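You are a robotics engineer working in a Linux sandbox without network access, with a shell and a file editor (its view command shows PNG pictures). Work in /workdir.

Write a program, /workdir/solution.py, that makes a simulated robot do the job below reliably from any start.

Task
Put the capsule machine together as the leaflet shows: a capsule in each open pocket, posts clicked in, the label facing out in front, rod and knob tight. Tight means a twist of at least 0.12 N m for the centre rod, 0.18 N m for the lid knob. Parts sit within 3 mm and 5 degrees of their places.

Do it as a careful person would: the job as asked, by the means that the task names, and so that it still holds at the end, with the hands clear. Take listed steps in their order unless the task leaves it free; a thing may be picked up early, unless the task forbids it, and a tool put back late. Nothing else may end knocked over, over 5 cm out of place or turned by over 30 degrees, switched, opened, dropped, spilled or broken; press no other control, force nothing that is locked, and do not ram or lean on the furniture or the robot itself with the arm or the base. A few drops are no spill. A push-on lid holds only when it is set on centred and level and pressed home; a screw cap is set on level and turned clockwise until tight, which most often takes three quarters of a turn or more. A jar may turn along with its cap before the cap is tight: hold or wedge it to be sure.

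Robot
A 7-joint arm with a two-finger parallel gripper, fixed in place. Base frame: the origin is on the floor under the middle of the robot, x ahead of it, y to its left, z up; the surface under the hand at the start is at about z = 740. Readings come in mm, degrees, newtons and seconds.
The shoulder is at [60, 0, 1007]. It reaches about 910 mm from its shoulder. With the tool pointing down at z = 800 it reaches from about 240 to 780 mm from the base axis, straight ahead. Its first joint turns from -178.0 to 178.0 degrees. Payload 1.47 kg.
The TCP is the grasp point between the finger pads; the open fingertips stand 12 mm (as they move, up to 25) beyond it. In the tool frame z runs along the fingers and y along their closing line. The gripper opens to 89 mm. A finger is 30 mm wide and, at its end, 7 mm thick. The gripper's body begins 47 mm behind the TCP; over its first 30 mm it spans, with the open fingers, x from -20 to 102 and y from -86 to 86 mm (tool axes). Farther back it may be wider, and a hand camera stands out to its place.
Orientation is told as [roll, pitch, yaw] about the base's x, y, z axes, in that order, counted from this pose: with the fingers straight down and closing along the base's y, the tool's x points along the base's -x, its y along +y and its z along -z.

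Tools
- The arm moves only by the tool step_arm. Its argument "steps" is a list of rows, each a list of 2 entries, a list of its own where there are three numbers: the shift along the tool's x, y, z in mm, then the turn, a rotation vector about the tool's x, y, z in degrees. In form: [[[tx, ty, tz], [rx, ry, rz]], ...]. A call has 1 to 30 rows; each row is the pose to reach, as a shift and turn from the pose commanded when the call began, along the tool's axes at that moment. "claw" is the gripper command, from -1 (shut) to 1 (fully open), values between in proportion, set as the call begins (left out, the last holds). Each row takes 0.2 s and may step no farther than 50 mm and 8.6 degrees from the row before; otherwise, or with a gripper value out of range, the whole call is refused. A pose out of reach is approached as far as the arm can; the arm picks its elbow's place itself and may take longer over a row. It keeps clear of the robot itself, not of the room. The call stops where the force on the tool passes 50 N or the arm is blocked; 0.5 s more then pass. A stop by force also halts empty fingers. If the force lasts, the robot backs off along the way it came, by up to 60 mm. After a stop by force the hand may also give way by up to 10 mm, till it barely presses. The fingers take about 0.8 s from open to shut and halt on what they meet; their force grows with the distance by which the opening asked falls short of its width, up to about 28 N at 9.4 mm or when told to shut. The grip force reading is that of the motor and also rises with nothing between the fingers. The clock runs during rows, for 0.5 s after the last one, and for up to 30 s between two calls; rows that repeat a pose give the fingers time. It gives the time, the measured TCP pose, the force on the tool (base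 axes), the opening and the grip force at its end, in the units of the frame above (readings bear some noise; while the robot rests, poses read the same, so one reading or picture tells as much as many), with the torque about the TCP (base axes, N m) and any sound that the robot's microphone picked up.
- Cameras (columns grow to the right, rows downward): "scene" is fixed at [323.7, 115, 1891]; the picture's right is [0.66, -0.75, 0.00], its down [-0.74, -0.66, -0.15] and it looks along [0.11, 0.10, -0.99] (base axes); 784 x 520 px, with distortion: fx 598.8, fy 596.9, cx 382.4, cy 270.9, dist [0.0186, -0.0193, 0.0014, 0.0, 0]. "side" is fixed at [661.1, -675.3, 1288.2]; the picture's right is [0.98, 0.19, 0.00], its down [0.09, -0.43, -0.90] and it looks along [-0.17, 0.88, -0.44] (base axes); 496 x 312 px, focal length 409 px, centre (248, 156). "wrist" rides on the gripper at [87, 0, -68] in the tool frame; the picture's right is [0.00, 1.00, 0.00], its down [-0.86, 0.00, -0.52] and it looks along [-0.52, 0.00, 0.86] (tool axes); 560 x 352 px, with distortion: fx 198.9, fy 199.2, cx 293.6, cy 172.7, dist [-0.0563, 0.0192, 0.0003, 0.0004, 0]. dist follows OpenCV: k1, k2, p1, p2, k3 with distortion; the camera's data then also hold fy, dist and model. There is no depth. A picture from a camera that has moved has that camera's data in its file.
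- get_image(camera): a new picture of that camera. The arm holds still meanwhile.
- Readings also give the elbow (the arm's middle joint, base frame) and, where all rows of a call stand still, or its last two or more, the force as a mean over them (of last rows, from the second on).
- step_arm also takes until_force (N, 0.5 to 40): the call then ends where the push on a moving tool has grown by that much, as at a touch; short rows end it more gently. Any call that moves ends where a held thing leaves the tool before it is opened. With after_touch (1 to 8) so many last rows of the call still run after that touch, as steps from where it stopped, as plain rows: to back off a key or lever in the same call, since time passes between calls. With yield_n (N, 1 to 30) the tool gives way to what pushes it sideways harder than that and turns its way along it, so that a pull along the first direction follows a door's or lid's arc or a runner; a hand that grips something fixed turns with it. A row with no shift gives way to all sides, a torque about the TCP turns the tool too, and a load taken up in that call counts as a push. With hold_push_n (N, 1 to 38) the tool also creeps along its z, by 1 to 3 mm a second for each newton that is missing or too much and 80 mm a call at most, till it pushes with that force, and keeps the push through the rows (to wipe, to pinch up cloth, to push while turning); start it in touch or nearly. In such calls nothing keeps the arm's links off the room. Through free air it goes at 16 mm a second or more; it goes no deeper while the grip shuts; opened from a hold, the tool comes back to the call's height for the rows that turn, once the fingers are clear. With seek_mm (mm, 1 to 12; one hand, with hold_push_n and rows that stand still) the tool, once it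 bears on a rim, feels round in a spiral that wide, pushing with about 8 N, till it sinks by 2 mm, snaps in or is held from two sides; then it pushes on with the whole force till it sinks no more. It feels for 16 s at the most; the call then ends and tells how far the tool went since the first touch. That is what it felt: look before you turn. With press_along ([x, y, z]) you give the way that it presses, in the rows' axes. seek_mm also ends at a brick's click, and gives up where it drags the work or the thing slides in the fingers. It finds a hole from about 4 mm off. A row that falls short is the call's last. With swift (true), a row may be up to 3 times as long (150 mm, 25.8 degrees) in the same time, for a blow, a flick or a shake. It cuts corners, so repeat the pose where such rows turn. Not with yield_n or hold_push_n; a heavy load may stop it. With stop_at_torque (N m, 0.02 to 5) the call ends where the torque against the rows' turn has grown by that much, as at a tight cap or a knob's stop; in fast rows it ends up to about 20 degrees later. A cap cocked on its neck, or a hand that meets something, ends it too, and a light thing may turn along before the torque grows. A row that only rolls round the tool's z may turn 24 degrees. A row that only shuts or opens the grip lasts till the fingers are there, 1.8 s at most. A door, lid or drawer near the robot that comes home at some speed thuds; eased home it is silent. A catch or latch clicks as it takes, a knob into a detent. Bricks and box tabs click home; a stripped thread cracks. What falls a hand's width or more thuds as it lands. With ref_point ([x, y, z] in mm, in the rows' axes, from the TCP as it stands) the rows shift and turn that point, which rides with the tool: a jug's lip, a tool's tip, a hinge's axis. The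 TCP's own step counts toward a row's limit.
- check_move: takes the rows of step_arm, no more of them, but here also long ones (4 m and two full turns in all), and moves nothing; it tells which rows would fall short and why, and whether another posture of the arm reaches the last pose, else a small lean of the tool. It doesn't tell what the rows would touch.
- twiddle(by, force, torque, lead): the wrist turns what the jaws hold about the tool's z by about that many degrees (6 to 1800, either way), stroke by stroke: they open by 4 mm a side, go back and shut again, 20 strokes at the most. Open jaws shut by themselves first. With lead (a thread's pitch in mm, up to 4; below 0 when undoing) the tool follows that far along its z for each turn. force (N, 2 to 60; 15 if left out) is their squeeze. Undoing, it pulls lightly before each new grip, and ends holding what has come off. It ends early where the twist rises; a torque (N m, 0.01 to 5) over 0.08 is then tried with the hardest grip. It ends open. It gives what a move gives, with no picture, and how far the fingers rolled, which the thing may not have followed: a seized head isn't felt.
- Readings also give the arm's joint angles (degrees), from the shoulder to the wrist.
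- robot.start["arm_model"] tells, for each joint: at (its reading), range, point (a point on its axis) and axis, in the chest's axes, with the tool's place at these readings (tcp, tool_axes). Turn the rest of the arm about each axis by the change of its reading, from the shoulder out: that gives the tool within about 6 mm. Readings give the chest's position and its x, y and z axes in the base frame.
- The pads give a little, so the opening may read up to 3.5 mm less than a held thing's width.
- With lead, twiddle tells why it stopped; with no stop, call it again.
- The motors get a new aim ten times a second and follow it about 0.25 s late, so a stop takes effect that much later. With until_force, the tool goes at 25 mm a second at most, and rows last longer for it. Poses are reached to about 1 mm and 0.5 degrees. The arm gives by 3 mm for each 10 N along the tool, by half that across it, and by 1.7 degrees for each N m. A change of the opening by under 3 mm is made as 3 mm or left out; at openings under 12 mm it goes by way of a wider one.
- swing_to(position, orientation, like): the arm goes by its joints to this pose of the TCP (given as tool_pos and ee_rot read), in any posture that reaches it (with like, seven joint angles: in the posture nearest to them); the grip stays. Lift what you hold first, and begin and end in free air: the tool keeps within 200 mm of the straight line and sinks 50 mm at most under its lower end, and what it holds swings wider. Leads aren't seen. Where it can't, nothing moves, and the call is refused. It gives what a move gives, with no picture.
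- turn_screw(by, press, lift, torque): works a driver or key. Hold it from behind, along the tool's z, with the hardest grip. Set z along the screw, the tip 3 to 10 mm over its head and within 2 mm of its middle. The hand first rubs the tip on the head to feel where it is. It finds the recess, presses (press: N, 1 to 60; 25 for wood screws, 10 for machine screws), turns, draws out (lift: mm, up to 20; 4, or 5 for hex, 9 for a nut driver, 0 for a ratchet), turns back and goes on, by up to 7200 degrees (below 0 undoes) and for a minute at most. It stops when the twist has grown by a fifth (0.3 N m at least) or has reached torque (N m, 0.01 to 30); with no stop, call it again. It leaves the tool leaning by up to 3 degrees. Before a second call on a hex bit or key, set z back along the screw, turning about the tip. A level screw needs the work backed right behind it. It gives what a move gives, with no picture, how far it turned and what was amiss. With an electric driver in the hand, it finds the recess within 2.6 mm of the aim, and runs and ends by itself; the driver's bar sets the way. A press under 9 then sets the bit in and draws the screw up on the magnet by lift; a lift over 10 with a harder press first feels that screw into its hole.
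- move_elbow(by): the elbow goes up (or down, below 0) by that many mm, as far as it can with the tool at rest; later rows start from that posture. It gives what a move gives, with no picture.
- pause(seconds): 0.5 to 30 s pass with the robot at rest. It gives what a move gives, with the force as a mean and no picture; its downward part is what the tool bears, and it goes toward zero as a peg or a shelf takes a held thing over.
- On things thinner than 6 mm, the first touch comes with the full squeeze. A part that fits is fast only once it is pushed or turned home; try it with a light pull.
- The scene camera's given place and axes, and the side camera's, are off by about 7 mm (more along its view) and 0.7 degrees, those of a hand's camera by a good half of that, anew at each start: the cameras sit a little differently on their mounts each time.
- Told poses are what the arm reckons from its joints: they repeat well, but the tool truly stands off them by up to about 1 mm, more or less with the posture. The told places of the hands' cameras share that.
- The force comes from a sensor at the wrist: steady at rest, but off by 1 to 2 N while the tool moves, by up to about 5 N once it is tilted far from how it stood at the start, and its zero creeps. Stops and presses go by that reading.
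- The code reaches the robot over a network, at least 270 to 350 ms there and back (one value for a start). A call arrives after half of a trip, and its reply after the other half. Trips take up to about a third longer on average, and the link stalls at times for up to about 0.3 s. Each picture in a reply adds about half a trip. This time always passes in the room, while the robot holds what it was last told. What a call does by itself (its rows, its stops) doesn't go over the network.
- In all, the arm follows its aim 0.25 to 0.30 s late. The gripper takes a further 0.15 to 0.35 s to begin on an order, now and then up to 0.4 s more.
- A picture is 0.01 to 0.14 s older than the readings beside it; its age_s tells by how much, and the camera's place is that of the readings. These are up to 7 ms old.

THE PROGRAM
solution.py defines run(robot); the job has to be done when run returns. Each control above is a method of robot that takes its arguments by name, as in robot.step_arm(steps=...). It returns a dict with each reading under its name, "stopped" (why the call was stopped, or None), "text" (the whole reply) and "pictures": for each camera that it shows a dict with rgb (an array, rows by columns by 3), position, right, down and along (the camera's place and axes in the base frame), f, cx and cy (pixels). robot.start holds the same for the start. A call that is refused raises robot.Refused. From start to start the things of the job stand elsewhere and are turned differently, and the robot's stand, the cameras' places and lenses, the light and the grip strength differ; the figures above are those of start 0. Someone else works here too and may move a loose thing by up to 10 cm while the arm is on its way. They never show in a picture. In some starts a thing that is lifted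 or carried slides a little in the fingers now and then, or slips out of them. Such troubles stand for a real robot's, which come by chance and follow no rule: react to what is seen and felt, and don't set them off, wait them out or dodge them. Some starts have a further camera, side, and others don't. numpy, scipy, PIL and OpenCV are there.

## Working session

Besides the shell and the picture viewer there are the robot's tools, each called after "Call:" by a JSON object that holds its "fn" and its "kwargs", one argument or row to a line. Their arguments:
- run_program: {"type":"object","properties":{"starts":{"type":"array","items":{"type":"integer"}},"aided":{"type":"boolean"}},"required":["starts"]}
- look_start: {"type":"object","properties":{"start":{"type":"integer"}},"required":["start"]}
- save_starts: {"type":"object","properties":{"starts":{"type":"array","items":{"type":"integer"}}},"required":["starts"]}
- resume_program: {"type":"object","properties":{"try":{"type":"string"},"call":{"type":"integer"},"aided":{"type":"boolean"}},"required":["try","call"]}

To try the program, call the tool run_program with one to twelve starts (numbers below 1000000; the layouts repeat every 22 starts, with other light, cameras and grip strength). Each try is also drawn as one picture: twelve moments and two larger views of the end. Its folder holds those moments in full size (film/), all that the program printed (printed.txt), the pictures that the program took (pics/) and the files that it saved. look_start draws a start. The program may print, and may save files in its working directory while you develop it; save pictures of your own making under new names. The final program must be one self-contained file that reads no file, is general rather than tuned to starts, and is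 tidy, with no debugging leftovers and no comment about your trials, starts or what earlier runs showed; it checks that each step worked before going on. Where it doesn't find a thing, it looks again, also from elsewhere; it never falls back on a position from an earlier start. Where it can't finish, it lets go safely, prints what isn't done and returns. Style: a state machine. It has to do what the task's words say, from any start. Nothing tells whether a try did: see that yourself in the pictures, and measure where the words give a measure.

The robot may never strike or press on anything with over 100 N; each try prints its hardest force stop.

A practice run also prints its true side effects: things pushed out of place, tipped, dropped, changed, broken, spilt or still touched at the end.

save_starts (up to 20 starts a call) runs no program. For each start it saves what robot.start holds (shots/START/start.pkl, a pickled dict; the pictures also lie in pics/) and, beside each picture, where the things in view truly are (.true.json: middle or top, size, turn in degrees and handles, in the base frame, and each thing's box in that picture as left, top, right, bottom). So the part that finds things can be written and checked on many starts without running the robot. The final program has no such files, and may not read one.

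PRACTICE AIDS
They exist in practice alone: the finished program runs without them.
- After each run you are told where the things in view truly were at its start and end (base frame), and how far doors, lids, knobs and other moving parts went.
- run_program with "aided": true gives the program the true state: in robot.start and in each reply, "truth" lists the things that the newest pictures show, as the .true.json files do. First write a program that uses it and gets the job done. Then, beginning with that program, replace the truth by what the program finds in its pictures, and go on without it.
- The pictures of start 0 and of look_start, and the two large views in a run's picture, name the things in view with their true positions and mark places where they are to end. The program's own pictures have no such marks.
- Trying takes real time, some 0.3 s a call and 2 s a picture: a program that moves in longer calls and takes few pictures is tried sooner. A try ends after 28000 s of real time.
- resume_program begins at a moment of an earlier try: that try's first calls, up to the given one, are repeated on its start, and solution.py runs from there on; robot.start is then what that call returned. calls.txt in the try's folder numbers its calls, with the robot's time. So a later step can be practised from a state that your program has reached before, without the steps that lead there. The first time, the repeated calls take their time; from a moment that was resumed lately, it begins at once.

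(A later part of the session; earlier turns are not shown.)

```bash
cd /workdir/dev && cat src/3_vision.py src/4_find.py
```

```text
# ---------------------------------------------------------------- pictures

TABLE_TINT = np.array([0.83, 1.0, 0.93], np.float32)
DIRECTIONS = 8


class Camera:
    """Holds the correction between a camera's told place and its true one."""

    def __init__(self, mount=None):
        self.mount = mount
        self.correction = np.eye(4)


class Picture:
    def __init__(self, data, camera, opening=None):
        self.camera, self.opening = camera, opening
        self.told = np.eye(4)
        self.told[:3] = np.c_[data["right"], data["down"], data["along"], data["position"]]
        self.focal = np.array([data["f"], data.get("fy", data["f"])], float)
        self.centre = np.array([data["cx"], data["cy"]], float) - 0.5
        self.dist = np.array(data.get("dist", np.zeros(5)), float)
        rgb = cv2.GaussianBlur(np.asarray(data["rgb"], np.float32), (0, 0), 0.6)
        green = (rgb[..., 1] > 1.08 * rgb[..., 0] + 2) & (rgb[..., 1] > 0.97 * rgb[..., 2])
        table = np.median(rgb[green], axis=0) if green.mean() > 0.02 else 120 * TABLE_TINT
        self.rgb = rgb * (TABLE_TINT / table).astype(np.float32)    # the table's green becomes 1

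    @property
    def pose(self):
        return self.told @ self.camera.correction

    @property
    def tool(self):
        return self.told @ inverse(self.camera.mount)

    def pixels(self, points):
        """Where points in the camera's frame show."""
        depth = np.maximum(points[..., 2], 5)
        x, y = np.clip(points[..., 0] / depth, -3, 3), np.clip(points[..., 1] / depth, -3, 3)
        k1, k2, p1, p2, _ = self.dist
        r = x * x + y * y
        grow = 1 + r * (k1 + r * k2)
        return np.stack([x * grow + 2 * p1 * x * y + p2 * (r + 2 * x * x),
                         y * grow + 2 * p2 * x * y + p1 * (r + 2 * y * y)], -1) * self.focal + self.centre

    def project(self, points):
        return self.pixels(carry(inverse(self.pose), points))

    def on_level(self, pixels, z):
        """The points at height z that show at these pixels."""
        flat = (np.reshape(pixels, (-1, 1, 2)) - self.centre) / self.focal
        flat = cv2.undistortPoints(flat, np.eye(3), self.dist)[:, 0]
        rays = np.c_[flat, np.ones(len(flat))] @ self.pose[:3, :3].T
        eye = self.pose[:3, 3]
        return eye + rays * ((z - eye[2]) / np.minimum(rays[:, 2:], -1e-3))

    @cached_property
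    def clear(self):
        """1 where the picture is not hidden by the hand."""
        mask = np.zeros(self.rgb.shape[:2], np.uint8)
        mask[4:-4, 4:-4] = 1
        if self.opening is not None:
            mask[-28:] = 0
            to_camera = inverse(self.camera.mount @ self.camera.correction)
            cube = np.array(list(itertools.product((-1, 1), repeat=3)))
            for solid in np.array(fingers(self.opening)):
                corners = self.pixels(carry(to_camera, solid[:3] + cube * (solid[3:6] + 0.8)))
                cv2.fillConvexPoly(mask, cv2.convexHull(np.round(corners).astype(np.int32)), 0)
        return mask

    @cached_property
    def colours(self):
        hue, sat, value = cv2.split(cv2.cvtColor(cv2.GaussianBlur(self.rgb, (0, 0), 0.7), cv2.COLOR_RGB2HSV))
        green = (hue > 100) & (hue < 190) & (sat > 0.09)
        masks = {
            "green": green & (sat < 0.4) & (value > 0.3),
            "red": ((hue < 14) | (hue > 345)) & (sat > 0.42),
            "pink": (hue > 295) & (hue < 352) & (sat > 0.14) & (sat < 0.62) & (value > 0.6),
            "wood": (hue > 20) & (hue < 50) & (sat > 0.2) & (sat < 0.66),
            "yellow": (hue > 40) & (hue < 64) & (sat > 0.55),
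            "blue": (hue > 200) & (hue < 245) & (sat > 0.35) & (value > 0.3),
            "black": (value < 0.28) | ((value < 0.7) & (sat < 0.3) & ~green),
            "pale": (sat < 0.14) & (value > 0.65) & ~green,
        }
        return {name: mask.astype(np.uint8) for name, mask in masks.items()}

    @cached_property
    def edge_maps(self):
        """Edge strength from 0 to 1, one map for each direction of the edge's normal."""
        gx, gy = (cv2.Sobel(self.rgb, cv2.CV_32F, *order, scale=1 / 8) for order in ((1, 0), (0, 1)))
        total = np.sqrt((gx * gx + gy * gy).sum(2)) + 1e-6
        maps = []
        for k in range(DIRECTIONS):
            nx, ny, _ = heading(180 * k / DIRECTIONS).astype(np.float32)
            share = np.linalg.norm(gx * nx + gy * ny, axis=2) / total
            maps.append(share ** 8 * total ** 2 / (total ** 2 + 0.06 ** 2))
        return np.array(maps)

    def lookup(self, image, pixels, *layer):
        height, width = self.clear.shape
        u = np.clip(pixels[..., 0] + 0.5, 0, width - 1).astype(int)
        v = np.clip(pixels[..., 1] + 0.5, 0, height - 1).astype(int)
        return image[(*layer, v, u)]

    def blobs(self, colour, z, smallest, largest):
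        """Middles, at height z, of the patches of a colour whose area in mm^2 is within bounds."""
        mask = cv2.morphologyEx(self.colours[colour] & self.clear, cv2.MORPH_OPEN, np.ones((3, 3)))
        count, _, stats, middles = cv2.connectedComponentsWithStats(mask)
        found = []
        for i in range(1, count):
            a, b, c = self.on_level(middles[i] + [[0, 0], [1, 0], [0, 1]], z)
            if smallest < stats[i, cv2.CC_STAT_AREA] * abs(np.cross(b - a, c - a)[2]) < largest:
                found.append(a)
        return found

    def nearest_edges(self, pixels, normals, reach):
        """Offset along each normal to the most likely edge, and that edge's strength."""
        offsets = np.arange(-reach - 1, reach + 1.01, 0.25)
        probes = (pixels[:, None] + offsets[:, None] * normals[:, None]).astype(np.float32)
        profile = cv2.remap(self.rgb, probes[..., 0], probes[..., 1], cv2.INTER_CUBIC)
        slope = np.linalg.norm(profile[:, 4:] - profile[:, :-4], axis=2)
        before, middle, after = slope[:, :-2], slope[:, 1:-1], slope[:, 2:]
        offsets = offsets[3:-3]
        peaks = middle * ((middle >= before) & (middle > after))
        best = (peaks * np.exp(-(offsets / reach) ** 2)).argmax(1)
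        at = np.arange(len(best)), best
        bend = np.minimum(before[at] - 2 * middle[at] + after[at], -1e-9)
        return offsets[best] + np.clip(0.125 * (before[at] - after[at]) / bend, -0.2, 0.2), peaks[at]


# ---------------------------------------------------------------- model fitting

WEAKEST_EDGE = 0.035


def distance_to(points, things):
    """Distance from each point to the nearest of things, given as (shape, pose)."""
    nearest = np.full(points.shape[:-1], 100.0)
    for shape, pose in things:
        local = carry(inverse(pose), points)
        close = np.linalg.norm(local - shape.middle, axis=-1) < shape.radius + nearest
        nearest[close] = np.minimum(nearest[close], shape.distance(local[close]))
    return nearest


def in_sight(points, eye, things):
    steps = np.r_[1.5, 3:30:3, 30:150:6]
    rays = points[:, None] + steps[:, None] * unit(eye - points)[:, None]
    return distance_to(rays, things).min(1) > -0.25


def visible_edges(picture, shape, pose, others=(), limit=None):
    """Points and directions, in the shape's frame, of the edge samples that face the camera."""
    edges = shape.edges
    if limit and len(edges) > limit:
        edges = edges[np.linspace(0, len(edges) - 1, limit).astype(int)]
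    eye = picture.pose[:3, 3]
    aside = unit(np.cross(edges[:, 3:6], edges[:, :3] - carry(inverse(pose), eye)))
    points = edges[:, :3] + edges[:, 6:] * aside
    seen = in_sight(carry(pose, points), eye, [(shape, pose), *others])
    return points[seen], edges[seen, 3:6]


def outline_in(picture, to_camera, points, directions):
    """Pixels and normals of edge samples."""
    pixels = picture.pixels(carry(to_camera, points))
    along = unit(picture.pixels(carry(to_camera, points + 0.1 * directions)) - pixels)
    return pixels, along[:, ::-1] * [-1, 1]


def fit_edges(views, to_cameras, spread, reaches):
    """Finds the values that lay the edge samples of views on the pictures' edges.

    views lists (picture, points, directions); to_cameras(values) gives for each view the pose of
    its samples in the camera; spread tells how far from zero each value is expected to be.
    Returns the values and the share of samples that lie on an edge."""
    spread = np.array(spread, float)
    free = np.flatnonzero(spread)
    values, support = np.zeros(len(spread)), 0.0
    for reach in reaches:
        poses = to_cameras(values)
        nudged = [to_cameras(values + 0.01 * np.eye(len(values))[i]) for i in free]
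        slopes, misses, strengths = [], [], []
        for k, (picture, points, directions) in enumerate(views):
            pixels, normals = outline_in(picture, poses[k], points, directions)
            shown = picture.lookup(picture.clear, pixels) > 0
            if not shown.any():
                continue
            points, pixels, normals = points[shown], pixels[shown], normals[shown]
            miss, strength = picture.nearest_edges(pixels, normals, reach)
            moves = [((picture.pixels(carry(n[k], points)) - pixels) * normals).sum(1) for n in nudged]
            slopes.append(np.transpose(moves) / 0.01)
            misses.append(miss)
            strengths.append(strength)
        if sum(map(len, misses)) < 8:
            return values, 0.0
        slope, miss, strength = np.vstack(slopes), np.concatenate(misses), np.concatenate(strengths)
        trust = np.clip(strength / WEAKEST_EDGE - 0.7, 0, 2)
        step = np.zeros(len(free))
        for scale in (reach, reach / 2, reach / 4, reach / 4):
            weight = trust / (1 + ((miss - slope @ step) / scale) ** 2)
            stiffness = slope.T @ (slope * weight[:, None]) + np.diag(spread[free] ** -2)
            step = np.linalg.solve(stiffness, slope.T @ (weight * miss) - values[free] / spread[free] ** 2)
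        values[free] += step
        support = np.mean((abs(miss - slope @ step) < 0.7) & (strength > WEAKEST_EDGE))
    return values, support


def refine(pictures, shape, pose, spread=(5, 5, 0, 0, 0, 5), others=(), axes=None, reaches=(3, 2, 1.5, 1.2)):
    """Fits a thing's pose, letting it shift along and turn about axes (the base's if left out)."""
    if axes is None:
        axes = frame(*carry(pose, [0, 0, shape.middle[2]]))
    views = [(p, *visible_edges(p, shape, pose, others)) for p in pictures]
    cameras, rest = [inverse(p.pose) @ axes for p in pictures], inverse(axes) @ pose
    values, support = fit_edges(views, lambda v: [c @ twist(v) @ rest for c in cameras], spread, reaches)
    return axes @ twist(values) @ rest, support


def colour_share(pictures, shape, pose, others=()):
    """The share of a thing's painted points that show its colour."""
    points, hits = carry(pose, shape.painted), []
    for picture in pictures:
        pixels = picture.project(points[in_sight(points, picture.pose[:3, 3], [(shape, pose), *others])])
        pixels = pixels[picture.lookup(picture.clear, pixels) > 0]
        hits.extend(picture.lookup(picture.colours[shape.colour], pixels))
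    return np.mean(hits) if len(hits) > 0.3 * len(points) else 0.0


def search(picture, shape, poses, span, keep=3, plane=np.eye(3)[:2]):
    """Slides each pose by up to span within plane and returns those that match the picture best."""
    middle = carry(poses[0], [0, 0, shape.height])
    pixel = 1 / np.linalg.norm(picture.project(middle + plane) - picture.project(middle), axis=1).max()
    count = int(np.clip(span / (1.5 * pixel), 1, 10))
    steps = np.linspace(-span, span, 2 * count + 1)
    shifts = np.array(list(itertools.product(steps, steps))) @ plane
    moves = (shifts @ picture.pose[:3, :3])[:, None].astype(np.float32)

    def score(image, points, *layer):
        pixels = picture.pixels(points.astype(np.float32) + moves)
        shown = picture.lookup(picture.clear, pixels) > 0
        return np.where(shown, picture.lookup(image, pixels, *layer), 0.3).mean(1)

    ranked = []
    for pose in poses:
        to_camera = inverse(picture.pose) @ pose
        points, directions = visible_edges(picture, shape, pose, limit=110)
        if len(points) < 6:
            continue
        normals = outline_in(picture, to_camera, points, directions)[1]
        layer = np.round(np.arctan2(normals[:, 1], normals[:, 0]) / np.pi * DIRECTIONS).astype(int)
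        total = score(picture.edge_maps, carry(to_camera, points), layer % DIRECTIONS)
        if shape.colour:
            total += 0.6 * score(picture.colours[shape.colour], carry(to_camera, shape.painted))
        ranked.append((total.max(), shifted(pose, shifts[total.argmax()])))
    ranked.sort(key=lambda entry: -entry[0])
    return [pose for _, pose in ranked[:keep]]


def locate(pictures, shape, poses, span, spread=(5, 5, 0, 0, 0, 5), others=(), keep=3):
    """The best fit near any of poses, searched in the first picture, and its quality from 0 to 1."""
    best = poses[0], 0.0
    for start in search(pictures[0], shape, poses, span, keep):
        pose, quality = refine(pictures, shape, start, spread, others)
        if shape.colour:
            quality *= min(1.0, 0.15 + colour_share(pictures, shape, pose, others))
        if quality > best[1]:
            best = pose, quality
    return best


def all_turns(shape, point, z=TABLE):
    """Upright poses at a point that cover every way a thing can be turned."""
    step = np.clip(500 / shape.radius, 3, 10)
    turns = np.arange(0, 360 / shape.symmetry, step) if shape.symmetry else [0]
    return [frame(point[0], point[1], z, turn) for turn in turns]


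def by_view(pictures, point):
    """The pictures that show a point, those that look straightest down on it first."""
    around = np.asarray(point) + [[x, y, 0] for x, y in [(0, 0), *oblong(25, 25)]]

    def badness(picture):
        hidden = 1 - picture.lookup(picture.clear, picture.project(around)).mean()
        return hidden + unit(point - picture.pose[:3, 3])[2]
    return sorted((p for p in pictures if badness(p) < 0), key=badness)


def calibrate(pictures, body):
    """Fits the hand camera's correction along with the body's pose; returns that pose and the support."""
    camera = pictures[0].camera
    for reaches in ((12, 9, 6, 4), (3, 2, 1.5, 1.2, 1.2)):
        views = [(p, *visible_edges(p, BODY, body)) for p in pictures]
        cameras = [inverse(p.pose) @ body for p in pictures]
        values, support = fit_edges(views, lambda v: [inverse(twist(v)) @ c @ twist(v[6:]) for c in cameras],
                                    (4, 4, 4, 0.4, 0.4, 0.4, 8, 8, 0, 0, 0, 3), reaches)
        camera.correction, body = camera.correction @ twist(values), body @ twist(values[6:])
        for picture in pictures:
            vars(picture).pop("clear", None)
    return body, support


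# ---------------------------------------------------------------- finding things on the table

ON_TABLE = (5, 5, 0, 0, 0, 5)
ANY_WAY = (5, 5, 5, 8, 8, 8)
# The height and the least and greatest area of the patch of colour that gives a thing away.
PATCHES = {BODY: (80, 12000, 60000), LID: (12, 9000, 40000), RACK: (22, 12000, 70000),
           WHEEL: (10, 2500, 14000), DECK: (5, 5000, 19000), BRUSH: (19, 1000, 6000),
           STAND: (8, 500, 10000), DRAWER: (30, 1400, 8000), CAPSULE: (24, 80, 1100),
           MECHANISM: (52, 350, 4500), KNOB: (22, 120, 1300)}


def resting_poses(shape, point):
    """The ways in which a thing may lie at a point, and how far a fit may stray from them."""
    if shape is not BRUSH:
        return all_turns(shape, point), ON_TABLE
    leans = [frame(z=z, pitch=pitch) @ frame(z=-19) for z, pitch in ((15, -26), (22, 0), (19, 28))]
    return [pose @ lean for pose in all_turns(shape, point) for lean in leans], ANY_WAY


def table_outline(pictures):
    corners = []
    for picture in pictures:
        mask = cv2.morphologyEx(picture.colours["green"] & picture.clear, cv2.MORPH_OPEN, np.ones((7, 7)))
        for contour in cv2.findContours(mask, cv2.RETR_EXTERNAL, cv2.CHAIN_APPROX_SIMPLE)[0]:
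            if cv2.contourArea(contour) > 0.02 * mask.size:
                corners.extend(picture.on_level(contour, TABLE)[:, :2])
    return cv2.convexHull(np.array(corners, np.float32)) if corners else None


def inside(table, point):
    """How far a point lies within the table's edge."""
    return cv2.pointPolygonTest(table, (float(point[0]), float(point[1])), True)


def sightings(pictures, shape, table, others):
    """Poses and qualities of all that looks like a shape and is none of others, the best first."""
    height, smallest, largest = PATCHES[shape]
    seeds, found = [], []
    for picture in pictures:
        for seed in picture.blobs(shape.colour, TABLE + height, smallest, largest):
            ray = seed + np.arange(-12, 300, 4)[:, None] * unit(picture.pose[:3, 3] - seed)
            if inside(table, seed) > 5 and distance_to(ray, others).min() > 1:
                seeds.append((unit(seed - picture.pose[:3, 3])[2], seed))
    tried = []
    for _, seed in sorted(seeds, key=lambda entry: entry[0])[:12]:
        views = by_view(pictures, seed)
        if not views or any(np.linalg.norm((seed - point)[:2]) < near for point, near in tried):
            continue
        poses, spread = resting_poses(shape, seed)
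        span = 40 if shape is STAND else np.clip(0.25 * shape.radius, 8, 30)
        pose, quality = locate(views, shape, poses, span, spread, others, keep=8 if shape is BRUSH else 3)
        tried.append((seed, max(span / 2, 0.6 * shape.radius * (quality > 0.6))))
        found.append((pose, quality))
    distinct = []
    for pose, quality in sorted(found, key=lambda entry: -entry[1]):
        if all(gap(pose, other)[0] > 20 for other, _ in distinct):
            distinct.append((pose, quality))
    return distinct


def facing_front(pictures, body):
    """Of the body's four look-alike turns, the one with the notch in the front wall."""
    def mismatch(pose):
        notch = Shape(BODY.solids, [outline(oblong(24, 9.5, -30, -70.5), 100, 2)])
        along = abs(notch.edges[:, 3]) > 0.5
        supports = []
        for chosen in (along, ~along):
            part = Shape(BODY.solids, [notch.edges[chosen]])
            supports.append(refine(pictures, part, pose, (0.1, 0.1, 0, 0, 0, 0), reaches=(1.2,))[1])
        return supports[0] - supports[1]
    return min((body @ frame(yaw=turn) for turn in (0, 90, 180, 270)), key=mismatch)


def find_leaflet(pictures, table, shoulder):
    """The pose of the standing leaflet, from the long straight foot of its white sheet."""
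    best = None, 0.4
    for picture in pictures:
        mask = cv2.morphologyEx(picture.colours["pale"] & picture.clear, cv2.MORPH_CLOSE, np.ones((7, 7)))
        for contour in cv2.findContours(mask, cv2.RETR_LIST, cv2.CHAIN_APPROX_SIMPLE)[0]:
            corners = picture.on_level(cv2.approxPolyDP(contour, 3, True), TABLE + 5)
            for a, b in zip(corners, np.roll(corners, 1, 0)):
                if not 140 < np.linalg.norm(b - a) < 450 or min(inside(table, a), inside(table, b)) < 20:
                    continue
                if np.cross(b - a, a - shoulder)[2] < 0:
                    a, b = b, a
                along = unit(b - a)
                yaw = np.degrees(np.arctan2(along[1], along[0]))
                poses = [frame(*middle[:2], TABLE, yaw) for middle in (a + 210 * along, b - 210 * along)]
                views = [picture, *(p for p in pictures if p is not picture)]
                best = max(best, locate(views, LEAFLET, poses, 12), key=lambda entry: entry[1])
    return best[0]
```

```bash
cd /workdir/dev && cat lib0.py t1.py cam.py; cat ../solution.py | tail -60
```

```text
import numpy as np, cv2, pickle, time
from scipy.spatial.transform import Rotation as Rot
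R0=np.diag([-1.,1,-1])
def rot(r,p,y): return Rot.from_euler('xyz',[r,p,y],degrees=True).as_matrix()@R0
def rpy(R): return Rot.from_matrix(R@R0).as_euler('xyz',degrees=True)
class Arm:
    def __init__(s,robot):
        s.r=robot; s.last=robot.start; s.sync()
    def sync(s):
        s.p=np.array(s.last['tool_pos']); s.R=rot(*s.last['ee_rot'])
    def go(s,p=None,R=None,step=45,ang=8,**kw):
        p=s.p if p is None else np.array(p,float); R=s.R if R is None else R
        rv=Rot.from_matrix(s.R.T@R).as_rotvec(degrees=True)
        n=max(1,int(np.ceil(max(np.linalg.norm(p-s.p)/step,np.linalg.norm(rv)/ang))))
        p0,Ra=s.p,s.R
        poses=[(p0+(p-p0)*i/n,Ra@Rot.from_rotvec(rv*i/n,degrees=True).as_matrix()) for i in range(1,n+1)]
        for k in range(0,n,30):
            ch=poses[k:k+30]
            rows=[[(s.R.T@(q-s.p)).tolist(),Rot.from_matrix(s.R.T@Q).as_rotvec(degrees=True).tolist()] for q,Q in ch]
            s.last=s.r.step_arm(steps=rows,**kw)
            s.p,s.R=ch[-1]
            if s.last['stopped']:
                print('STOP',s.last['stopped']); s.sync(); break
            if np.linalg.norm(np.array(s.last['tool_pos'])-s.p)>4 or np.degrees(Rot.from_matrix(s.R.T@rot(*s.last['ee_rot'])).magnitude())>2:
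                print('SHORT',s.p,rpy(s.R),s.last['text']); s.sync(); break
        return s.last
    def swing(s,p,R,**kw):
        s.last=s.r.swing_to(position=list(map(float,p)),orientation=rpy(R).tolist(),**kw); s.p=np.array(p,float); s.R=R
        return s.last
class Kin:
    def __init__(s,start):
        m=start['arm_model']; s.m=m; s.base=np.array(start['chest position']); s.lim=np.array(m['range'])
    def fk(s,q):
        m=s.m;R=np.eye(3);t=np.zeros(3);pts=[];axs=[]
        for a,p,ax,qi in zip(m['at'],m['point'],m['axis'],q):
            p=np.array(p);ax=np.array(ax)/np.linalg.norm(ax)
            pts.append(R@p+t);axs.append(R@ax)
            Q=cv2.Rodrigues(ax*np.radians(qi-a))[0]
            t=t+R@(p-Q@p);R=R@Q
        return R@np.array(m['tcp'])+t+s.base,R@np.array(m['tool_axes']).T,np.array(pts)+s.base,np.array(axs)
    def ik(s,p,R,q3=0.):
        az=np.degrees(np.arctan2(p[1],p[0]-60)); yaw=np.degrees(np.arctan2(-R[1,0],-R[0,0]))
        q=np.array([az,20,q3,100,0,60,(az-yaw)%360-180.]); free=[0,1,3,4,5,6]
        for it in range(60):
            t,Q,pts,axs=s.fk(q)
            e=np.r_[(p-t)/300,cv2.Rodrigues(R@Q.T)[0].ravel()]
            if np.linalg.norm(e)<1e-3: break
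            J=np.vstack([np.cross(axs,t-pts).T/300,axs.T])[:,free]
            d=np.linalg.solve(J.T@J+1e-4*np.eye(6),J.T@e); d*=min(1,.3/np.abs(d).max())
            q[free]+=np.degrees(d); q[3]=max(q[3],28)
        else: return None
        q[6]=(q[6]+180)%360-180
        if np.any(q<s.lim[:,0]+1) or np.any(q>s.lim[:,1]-1): return None
        return q
import glob,sys,json,time
exec(''.join(open(f).read() for f in sorted(glob.glob('src/[1-4]*.py'))))
from cam import load
np.set_printoptions(precision=1,suppress=True)
NM={'machine body':BODY,'machine lid':LID,'capsule wheel':WHEEL,'deck plate':DECK,'rack':RACK,'brush plate':BRUSH,'stand':STAND,'coin drawer':DRAWER,'toy capsule':CAPSULE,'coin mechanism':MECHANISM,'knob':KNOB}
OFF={BODY:(0,-2.5,50),MECHANISM:(0,-6.3,29)}
for s in map(int,sys.argv[1:]):
    t0=time.time()
    mount=np.eye(4);mount[:3]=np.c_[[0,1,0],[-.8563,0,-.5164],[-.5164,0,.8563],[86.5,0,-67.7]]
    cam=Camera(mount)
    P=[Picture(load(f),cam,88.8) for f in sorted(glob.glob(f'../runs/008_start{s}/pics/*wrist.png'))[1:]]
    th=[t for c in('scene','side') for t in json.load(open(f'../shots/{s}/pics/000_{c}.true.json'))['things']]
    table=table_outline(P)
    body,q=sightings(P[1:2],BODY,table,[])[0]
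    body,sup=calibrate(P,body);body=facing_front(P,body)
    lf=find_leaflet(P,table,np.array([60,0,1007]))
    others=[(LEAFLET,lf)] if lf is not None else []
    out=f'{s} q{q:.2f} {sup:.2f} lf{lf is not None}'
    for n,sh in NM.items():
        r=[(body,sup)] if sh is BODY else sightings(P,sh,table,others)
        out+=' |'+n.split()[-1][:4]+' '+','.join(f'{q:.2f}'[1:] for _,q in r[:5])
        for pose,q in r[:3 if sh is CAPSULE else 1]:
            others.append((sh,pose))
            c=carry(pose,OFF.get(sh,(0,0,sh.height/2)))
            T=[t for t in th if t['name']==n]
            if T:
                t=min(T,key=lambda t:np.linalg.norm(c-t['centre']));m=360/sh.symmetry if sh.symmetry else .001
                if sh is BODY:m=360
                e=np.linalg.norm(c-t['centre']);a=(yaw_of(pose)-t['yaw']+m/2)%m-m/2
                if e>3 or abs(a)>3 or abs(tilt_of(pose)-t['tilt'])>4: out+=f" ERR{e:.0f},{a:.0f},{tilt_of(pose)-t['tilt']:.0f}"
            if sh is BRUSH: out+=str(Rotation.from_matrix(pose[:3,:3]).as_euler('xyz',degrees=True)[:2].round())
    print(out,round(time.time()-t0))
import numpy as np, cv2, json, pickle
from PIL import Image
def load(path):
    c=json.load(open(path.replace('.png','.json')))
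    c={k:(np.array(v,float) if isinstance(v,list) else v) for k,v in c.items()}
    c['rgb']=np.array(Image.open(path).convert('RGB'))
    return c
def K(c): return np.array([[c['f'],0,c['cx']],[0,c.get('fy',c['f']),c['cy']],[0,0,1.]])
def RR(c): return np.stack([c['right'],c['down'],c['along']],1)
def ray(c,u,v):
    p=cv2.undistortPoints(np.array([[[u,v]]],float),K(c),np.array(c.get('dist',np.zeros(5)),float))[0,0]
    d=RR(c)@np.array([p[0],p[1],1]); return d/np.linalg.norm(d)
def plane(c,u,v,z):
    d=ray(c,u,v); return c['position']+d*(z-c['position'][2])/d[2]
def tri(obs):
    A=np.zeros((3,3));b=np.zeros(3)
    for c,u,v in obs:
        d=ray(c,u,v);M=np.eye(3)-np.outer(d,d);A+=M;b+=M@c['position']
    return np.linalg.solve(A,b)
class Arm:
    def __init__(s,robot):
        s.r=robot; s.last=robot.start; s.sync()
    def sync(s):
        s.p=np.array(s.last['tool_pos']); s.R=rot(*s.last['ee_rot'])
    def go(s,p=None,R=None,step=45,ang=8,**kw):
        p=s.p if p is None else np.array(p,float); R=s.R if R is None else R
        rv=Rot.from_matrix(s.R.T@R).as_rotvec(degrees=True)
        n=max(1,int(np.ceil(max(np.linalg.norm(p-s.p)/step,np.linalg.norm(rv)/ang))))
        p0,Ra=s.p,s.R
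        poses=[(p0+(p-p0)*i/n,Ra@Rot.from_rotvec(rv*i/n,degrees=True).as_matrix()) for i in range(1,n+1)]
        for k in range(0,n,30):
            ch=poses[k:k+30]
            rows=[[(s.R.T@(q-s.p)).tolist(),Rot.from_matrix(s.R.T@Q).as_rotvec(degrees=True).tolist()] for q,Q in ch]
            s.last=s.r.step_arm(steps=rows,**kw)
            s.p,s.R=ch[-1]
            if s.last['stopped']:
                print('STOP',s.last['stopped']); s.sync(); break
            if np.linalg.norm(np.array(s.last['tool_pos'])-s.p)>4 or np.degrees(Rot.from_matrix(s.R.T@rot(*s.last['ee_rot'])).magnitude())>2:
                print('SHORT',s.p,rpy(s.R),s.last['text']); s.sync(); break
        return s.last
    def swing(s,p,R,**kw):
        s.last=s.r.swing_to(position=list(map(float,p)),orientation=rpy(R).tolist(),**kw); s.p=np.array(p,float); s.R=R
        return s.last
class Kin:
    def __init__(s,start):
        m=start['arm_model']; s.m=m; s.base=np.array(start['chest position']); s.lim=np.array(m['range'])
    def fk(s,q):
        m=s.m;R=np.eye(3);t=np.zeros(3);pts=[];axs=[]
        for a,p,ax,qi in zip(m['at'],m['point'],m['axis'],q):
            p=np.array(p);ax=np.array(ax)/np.linalg.norm(ax)
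            pts.append(R@p+t);axs.append(R@ax)
            Q=cv2.Rodrigues(ax*np.radians(qi-a))[0]
            t=t+R@(p-Q@p);R=R@Q
        return R@np.array(m['tcp'])+t+s.base,R@np.array(m['tool_axes']).T,np.array(pts)+s.base,np.array(axs)
    def ik(s,p,R,q3=0.):
        az=np.degrees(np.arctan2(p[1],p[0]-60)); yaw=np.degrees(np.arctan2(-R[1,0],-R[0,0]))
        q=np.array([az,20,q3,100,0,60,(az-yaw)%360-180.]); free=[0,1,3,4,5,6]
        for it in range(60):
            t,Q,pts,axs=s.fk(q)
            e=np.r_[(p-t)/300,cv2.Rodrigues(R@Q.T)[0].ravel()]
            if np.linalg.norm(e)<1e-3: break
            J=np.vstack([np.cross(axs,t-pts).T/300,axs.T])[:,free]
            d=np.linalg.solve(J.T@J+1e-4*np.eye(6),J.T@e); d*=min(1,.3/np.abs(d).max())
            q[free]+=np.degrees(d); q[3]=max(q[3],28)
        else: return None
        q[6]=(q[6]+180)%360-180
        if np.any(q<s.lim[:,0]+1) or np.any(q>s.lim[:,1]-1): return None
        return q
def run(robot):
    a=Arm(robot); K=Kin(robot.start)
    c=robot.start['pictures']['scene']; im=c['rgb'].astype(float)
    v,u=np.nonzero((im[...,1]>1.12*im[...,0])&(im[...,1]>im[...,2]*.95))
    d=c['along']+np.outer((u-c['cx'])/c['f'],c['right'])+np.outer((v-c['cy'])/c['f'],c['down'])
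    P=c['position']+d*((740-c['position'][2])/d[:,2])[:,None]
    az=np.mean(np.percentile(np.degrees(np.arctan2(P[:,1],P[:,0]-60)),[3,97]))
    for da in(-36,0,36):
        y=az+da;R=rot(0,40,y+180);cam=np.array([60+450*np.cos(np.radians(y)),450*np.sin(np.radians(y)),1170])
        p=cam-R@np.array([87,0,-68.]);q=K.ik(p,R)
        a.swing(p,R,like=q.tolist());robot.get_image(camera='wrist')
```

View /workdir/dev/leaflet.png

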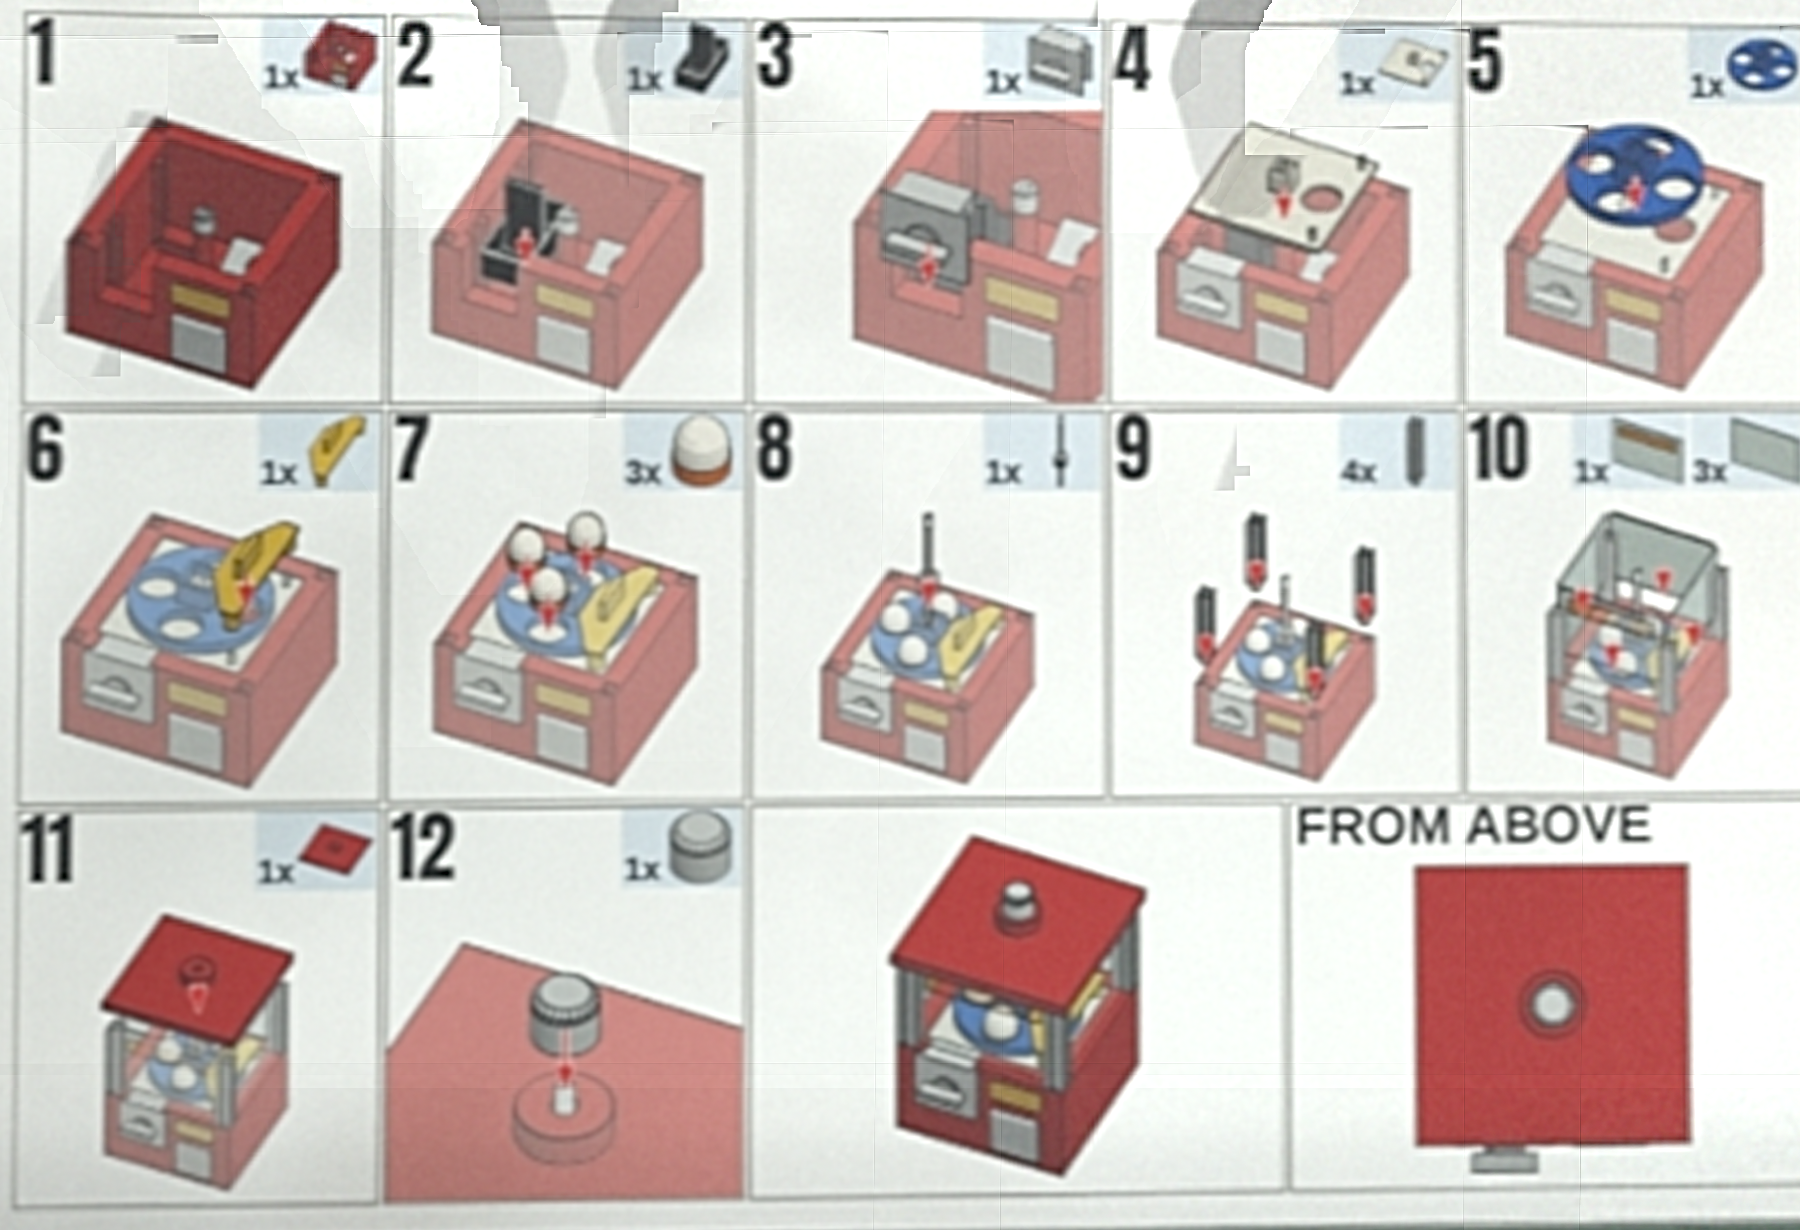

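```bash
cd /workdir && cat dev/mont.py dev/crop.py; ls runs runs/008_start22 runs/008_start22/pics; python3 dev/mont.py 2 1.3 start0/pics/000_scene.png start0/pics/000_side.png runs/008_start22/pics/*wrist.png; cat shots/0/pics/000_scene.true.json | head -c 3000
```

```text
import sys,numpy as np
from PIL import Image
def mont(files,cols,scale,out='/workdir/m.png'):
    ims=[Image.open(f).convert('RGB') if isinstance(f,str) else Image.fromarray(f) for f in files]
    ims=[i.resize((int(i.width*scale),int(i.height*scale)),Image.LANCZOS) for i in ims]
    w=max(i.width for i in ims);h=max(i.height for i in ims)
    rows=(len(ims)+cols-1)//cols
    M=Image.new('RGB',(w*cols,h*rows))
    for k,i in enumerate(ims): M.paste(i,(k%cols*w,k//cols*h))
    M.save(out)
if __name__=='__main__': mont(sys.argv[3:],int(sys.argv[1]),float(sys.argv[2]))
import sys,glob,numpy as np
from PIL import Image
from mont import mont
# crop.py dir cols scale x0 y0 x1 y1 out idx...
F=sorted(glob.glob(sys.argv[1]+'/pics/*wrist.png'))
x0,y0,x1,y1=map(int,sys.argv[4:8])
mont([np.array(Image.open(F[int(i)]).convert('RGB'))[y0:y1,x0:x1] for i in sys.argv[9:]],int(sys.argv[2]),float(sys.argv[3]),'/workdir/'+sys.argv[8])
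runs:
002_start1
004_start0
005_start0
006_start0
007_start0
008_start22
008_start23
008_start24
008_start25
008_start26
008_start27
008_start28
008_start29
008_start30
008_start31
008_start32

runs/008_start22:
calls.txt
film
film.png
pics
printed.txt
solution.py

runs/008_start22/pics:
000_scene.json
000_scene.png
000_side.json
000_side.png
000_wrist.json
000_wrist.png
002_wrist.json
002_wrist.png
005_wrist.json
005_wrist.png
007_wrist.json
007_wrist.png
{"time_s": 0.0, "things": [{"name": "machine body", "centre": [489.0, 265.0, 790.0], "size": [160.0, 165.0, 100.0], "yaw": -46.0, "tilt": 0, "foot_top_z": [740.0, 840.0], "box": [325, 196, 418, 293]}, {"name": "coin drawer", "centre": [418.0, 113.0, 777.0], "size": [42.0, 80.0, 75.0], "yaw": -134.0, "tilt": 0, "foot_top_z": [740.0, 815.0], "box": [412, 318, 430, 341]}, {"name": "coin mechanism", "centre": [554.0, 130.0, 769.0], "size": [60.0, 45.0, 58.0], "yaw": 107.0, "tilt": 0, "foot_top_z": [740.0, 798.0], "box": [428, 256, 465, 288]}, {"name": "deck plate", "centre": [431.0, 445.0, 754.0], "size": [120.0, 120.0, 28.0], "yaw": 127.0, "tilt": 0, "foot_top_z": [740.0, 768.0], "box": [248, 183, 315, 248]}, {"name": "capsule wheel", "centre": [272.0, 309.0, 755.0], "size": [114.0, 114.0, 30.0], "yaw": 154.0, "tilt": 0, "foot_top_z": [740.0, 770.0], "box": [248, 291, 310, 352]}, {"name": "brush plate", "centre": [670.0, 223.0, 761.0], "size": [37.0, 114.0, 38.0], "yaw": 80.0, "tilt": 3, "foot_top_z": [739.0, 783.0], "box": [420, 171, 469, 212]}, {"name": "toy capsule", "centre": [510.0, 22.0, 756.0], "size": [31.0, 31.0, 32.0], "yaw": -26.0, "tilt": 0, "foot_top_z": [740.0, 772.0], "box": [466, 318, 484, 334]}, {"name": "toy capsule", "centre": [765.0, -35.0, 756.0], "size": [31.0, 31.0, 32.0], "yaw": -6.0, "tilt": 0, "foot_top_z":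 [740.0, 772.0], "box": [573, 238, 592, 254]}, {"name": "toy capsule", "centre": [615.0, -36.0, 756.0], "size": [31.0, 31.0, 32.0], "yaw": -30.0, "tilt": 0, "foot_top_z": [740.0, 772.0], "box": [525, 296, 543, 313]}, {"name": "plain pane", "centre": [273.0, 640.0, 797.0], "size": [132.0, 3.0, 99.0], "yaw": 40.0, "tilt": 3, "foot_top_z": [748.0, 847.0], "box": [131, 161, 153, 242]}, {"name": "plain pane", "centre": [297.0, 611.0, 797.0], "size": [132.0, 3.0, 99.0], "yaw": 40.0, "tilt": 3, "foot_top_z": [748.0, 847.0], "box": [152, 161, 173, 243]}, {"name": "plain pane", "centre": [322.0, 581.0, 797.0], "size": [132.0, 3.0, 99.0], "yaw": 40.0, "tilt": 3, "foot_top_z": [748.0, 847.0], "box": [174, 162, 192, 243]}, {"name": "front pane", "centre": [346.0, 552.0, 797.0], "size": [132.0, 3.0, 99.0], "yaw": 40.0, "tilt": 3, "foot_top_z": [748.0, 847.0], "box": [195, 162, 211, 243]}, {"name": "machine lid", "centre": [862.0, 98.0, 753.0], "size": [169.0, 169.0, 26.0], "yaw": -176.0, "tilt": 0, "foot_top_z": [740.0, 766.0], "box": [500, 110, 619, 226]}, {"name": "corner post", "centre": [184.0, 559.0, 806.0], "size": [18.0, 18.0, 112.0], "yaw": -50.0, "tilt": 0, "foot_top_z": [750.0, 862.0], "box": [120, 256, 153, 274]}, {"name": "corner post", "centre": [219.0, 517.0, 806.0], "size": [18.0, 18.0, 112.0], "yaw": -50.0, "tilt": 0, "foot_top_z": [750.0, 862.0], "box": [152, 256, 182, 275]}]}
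```

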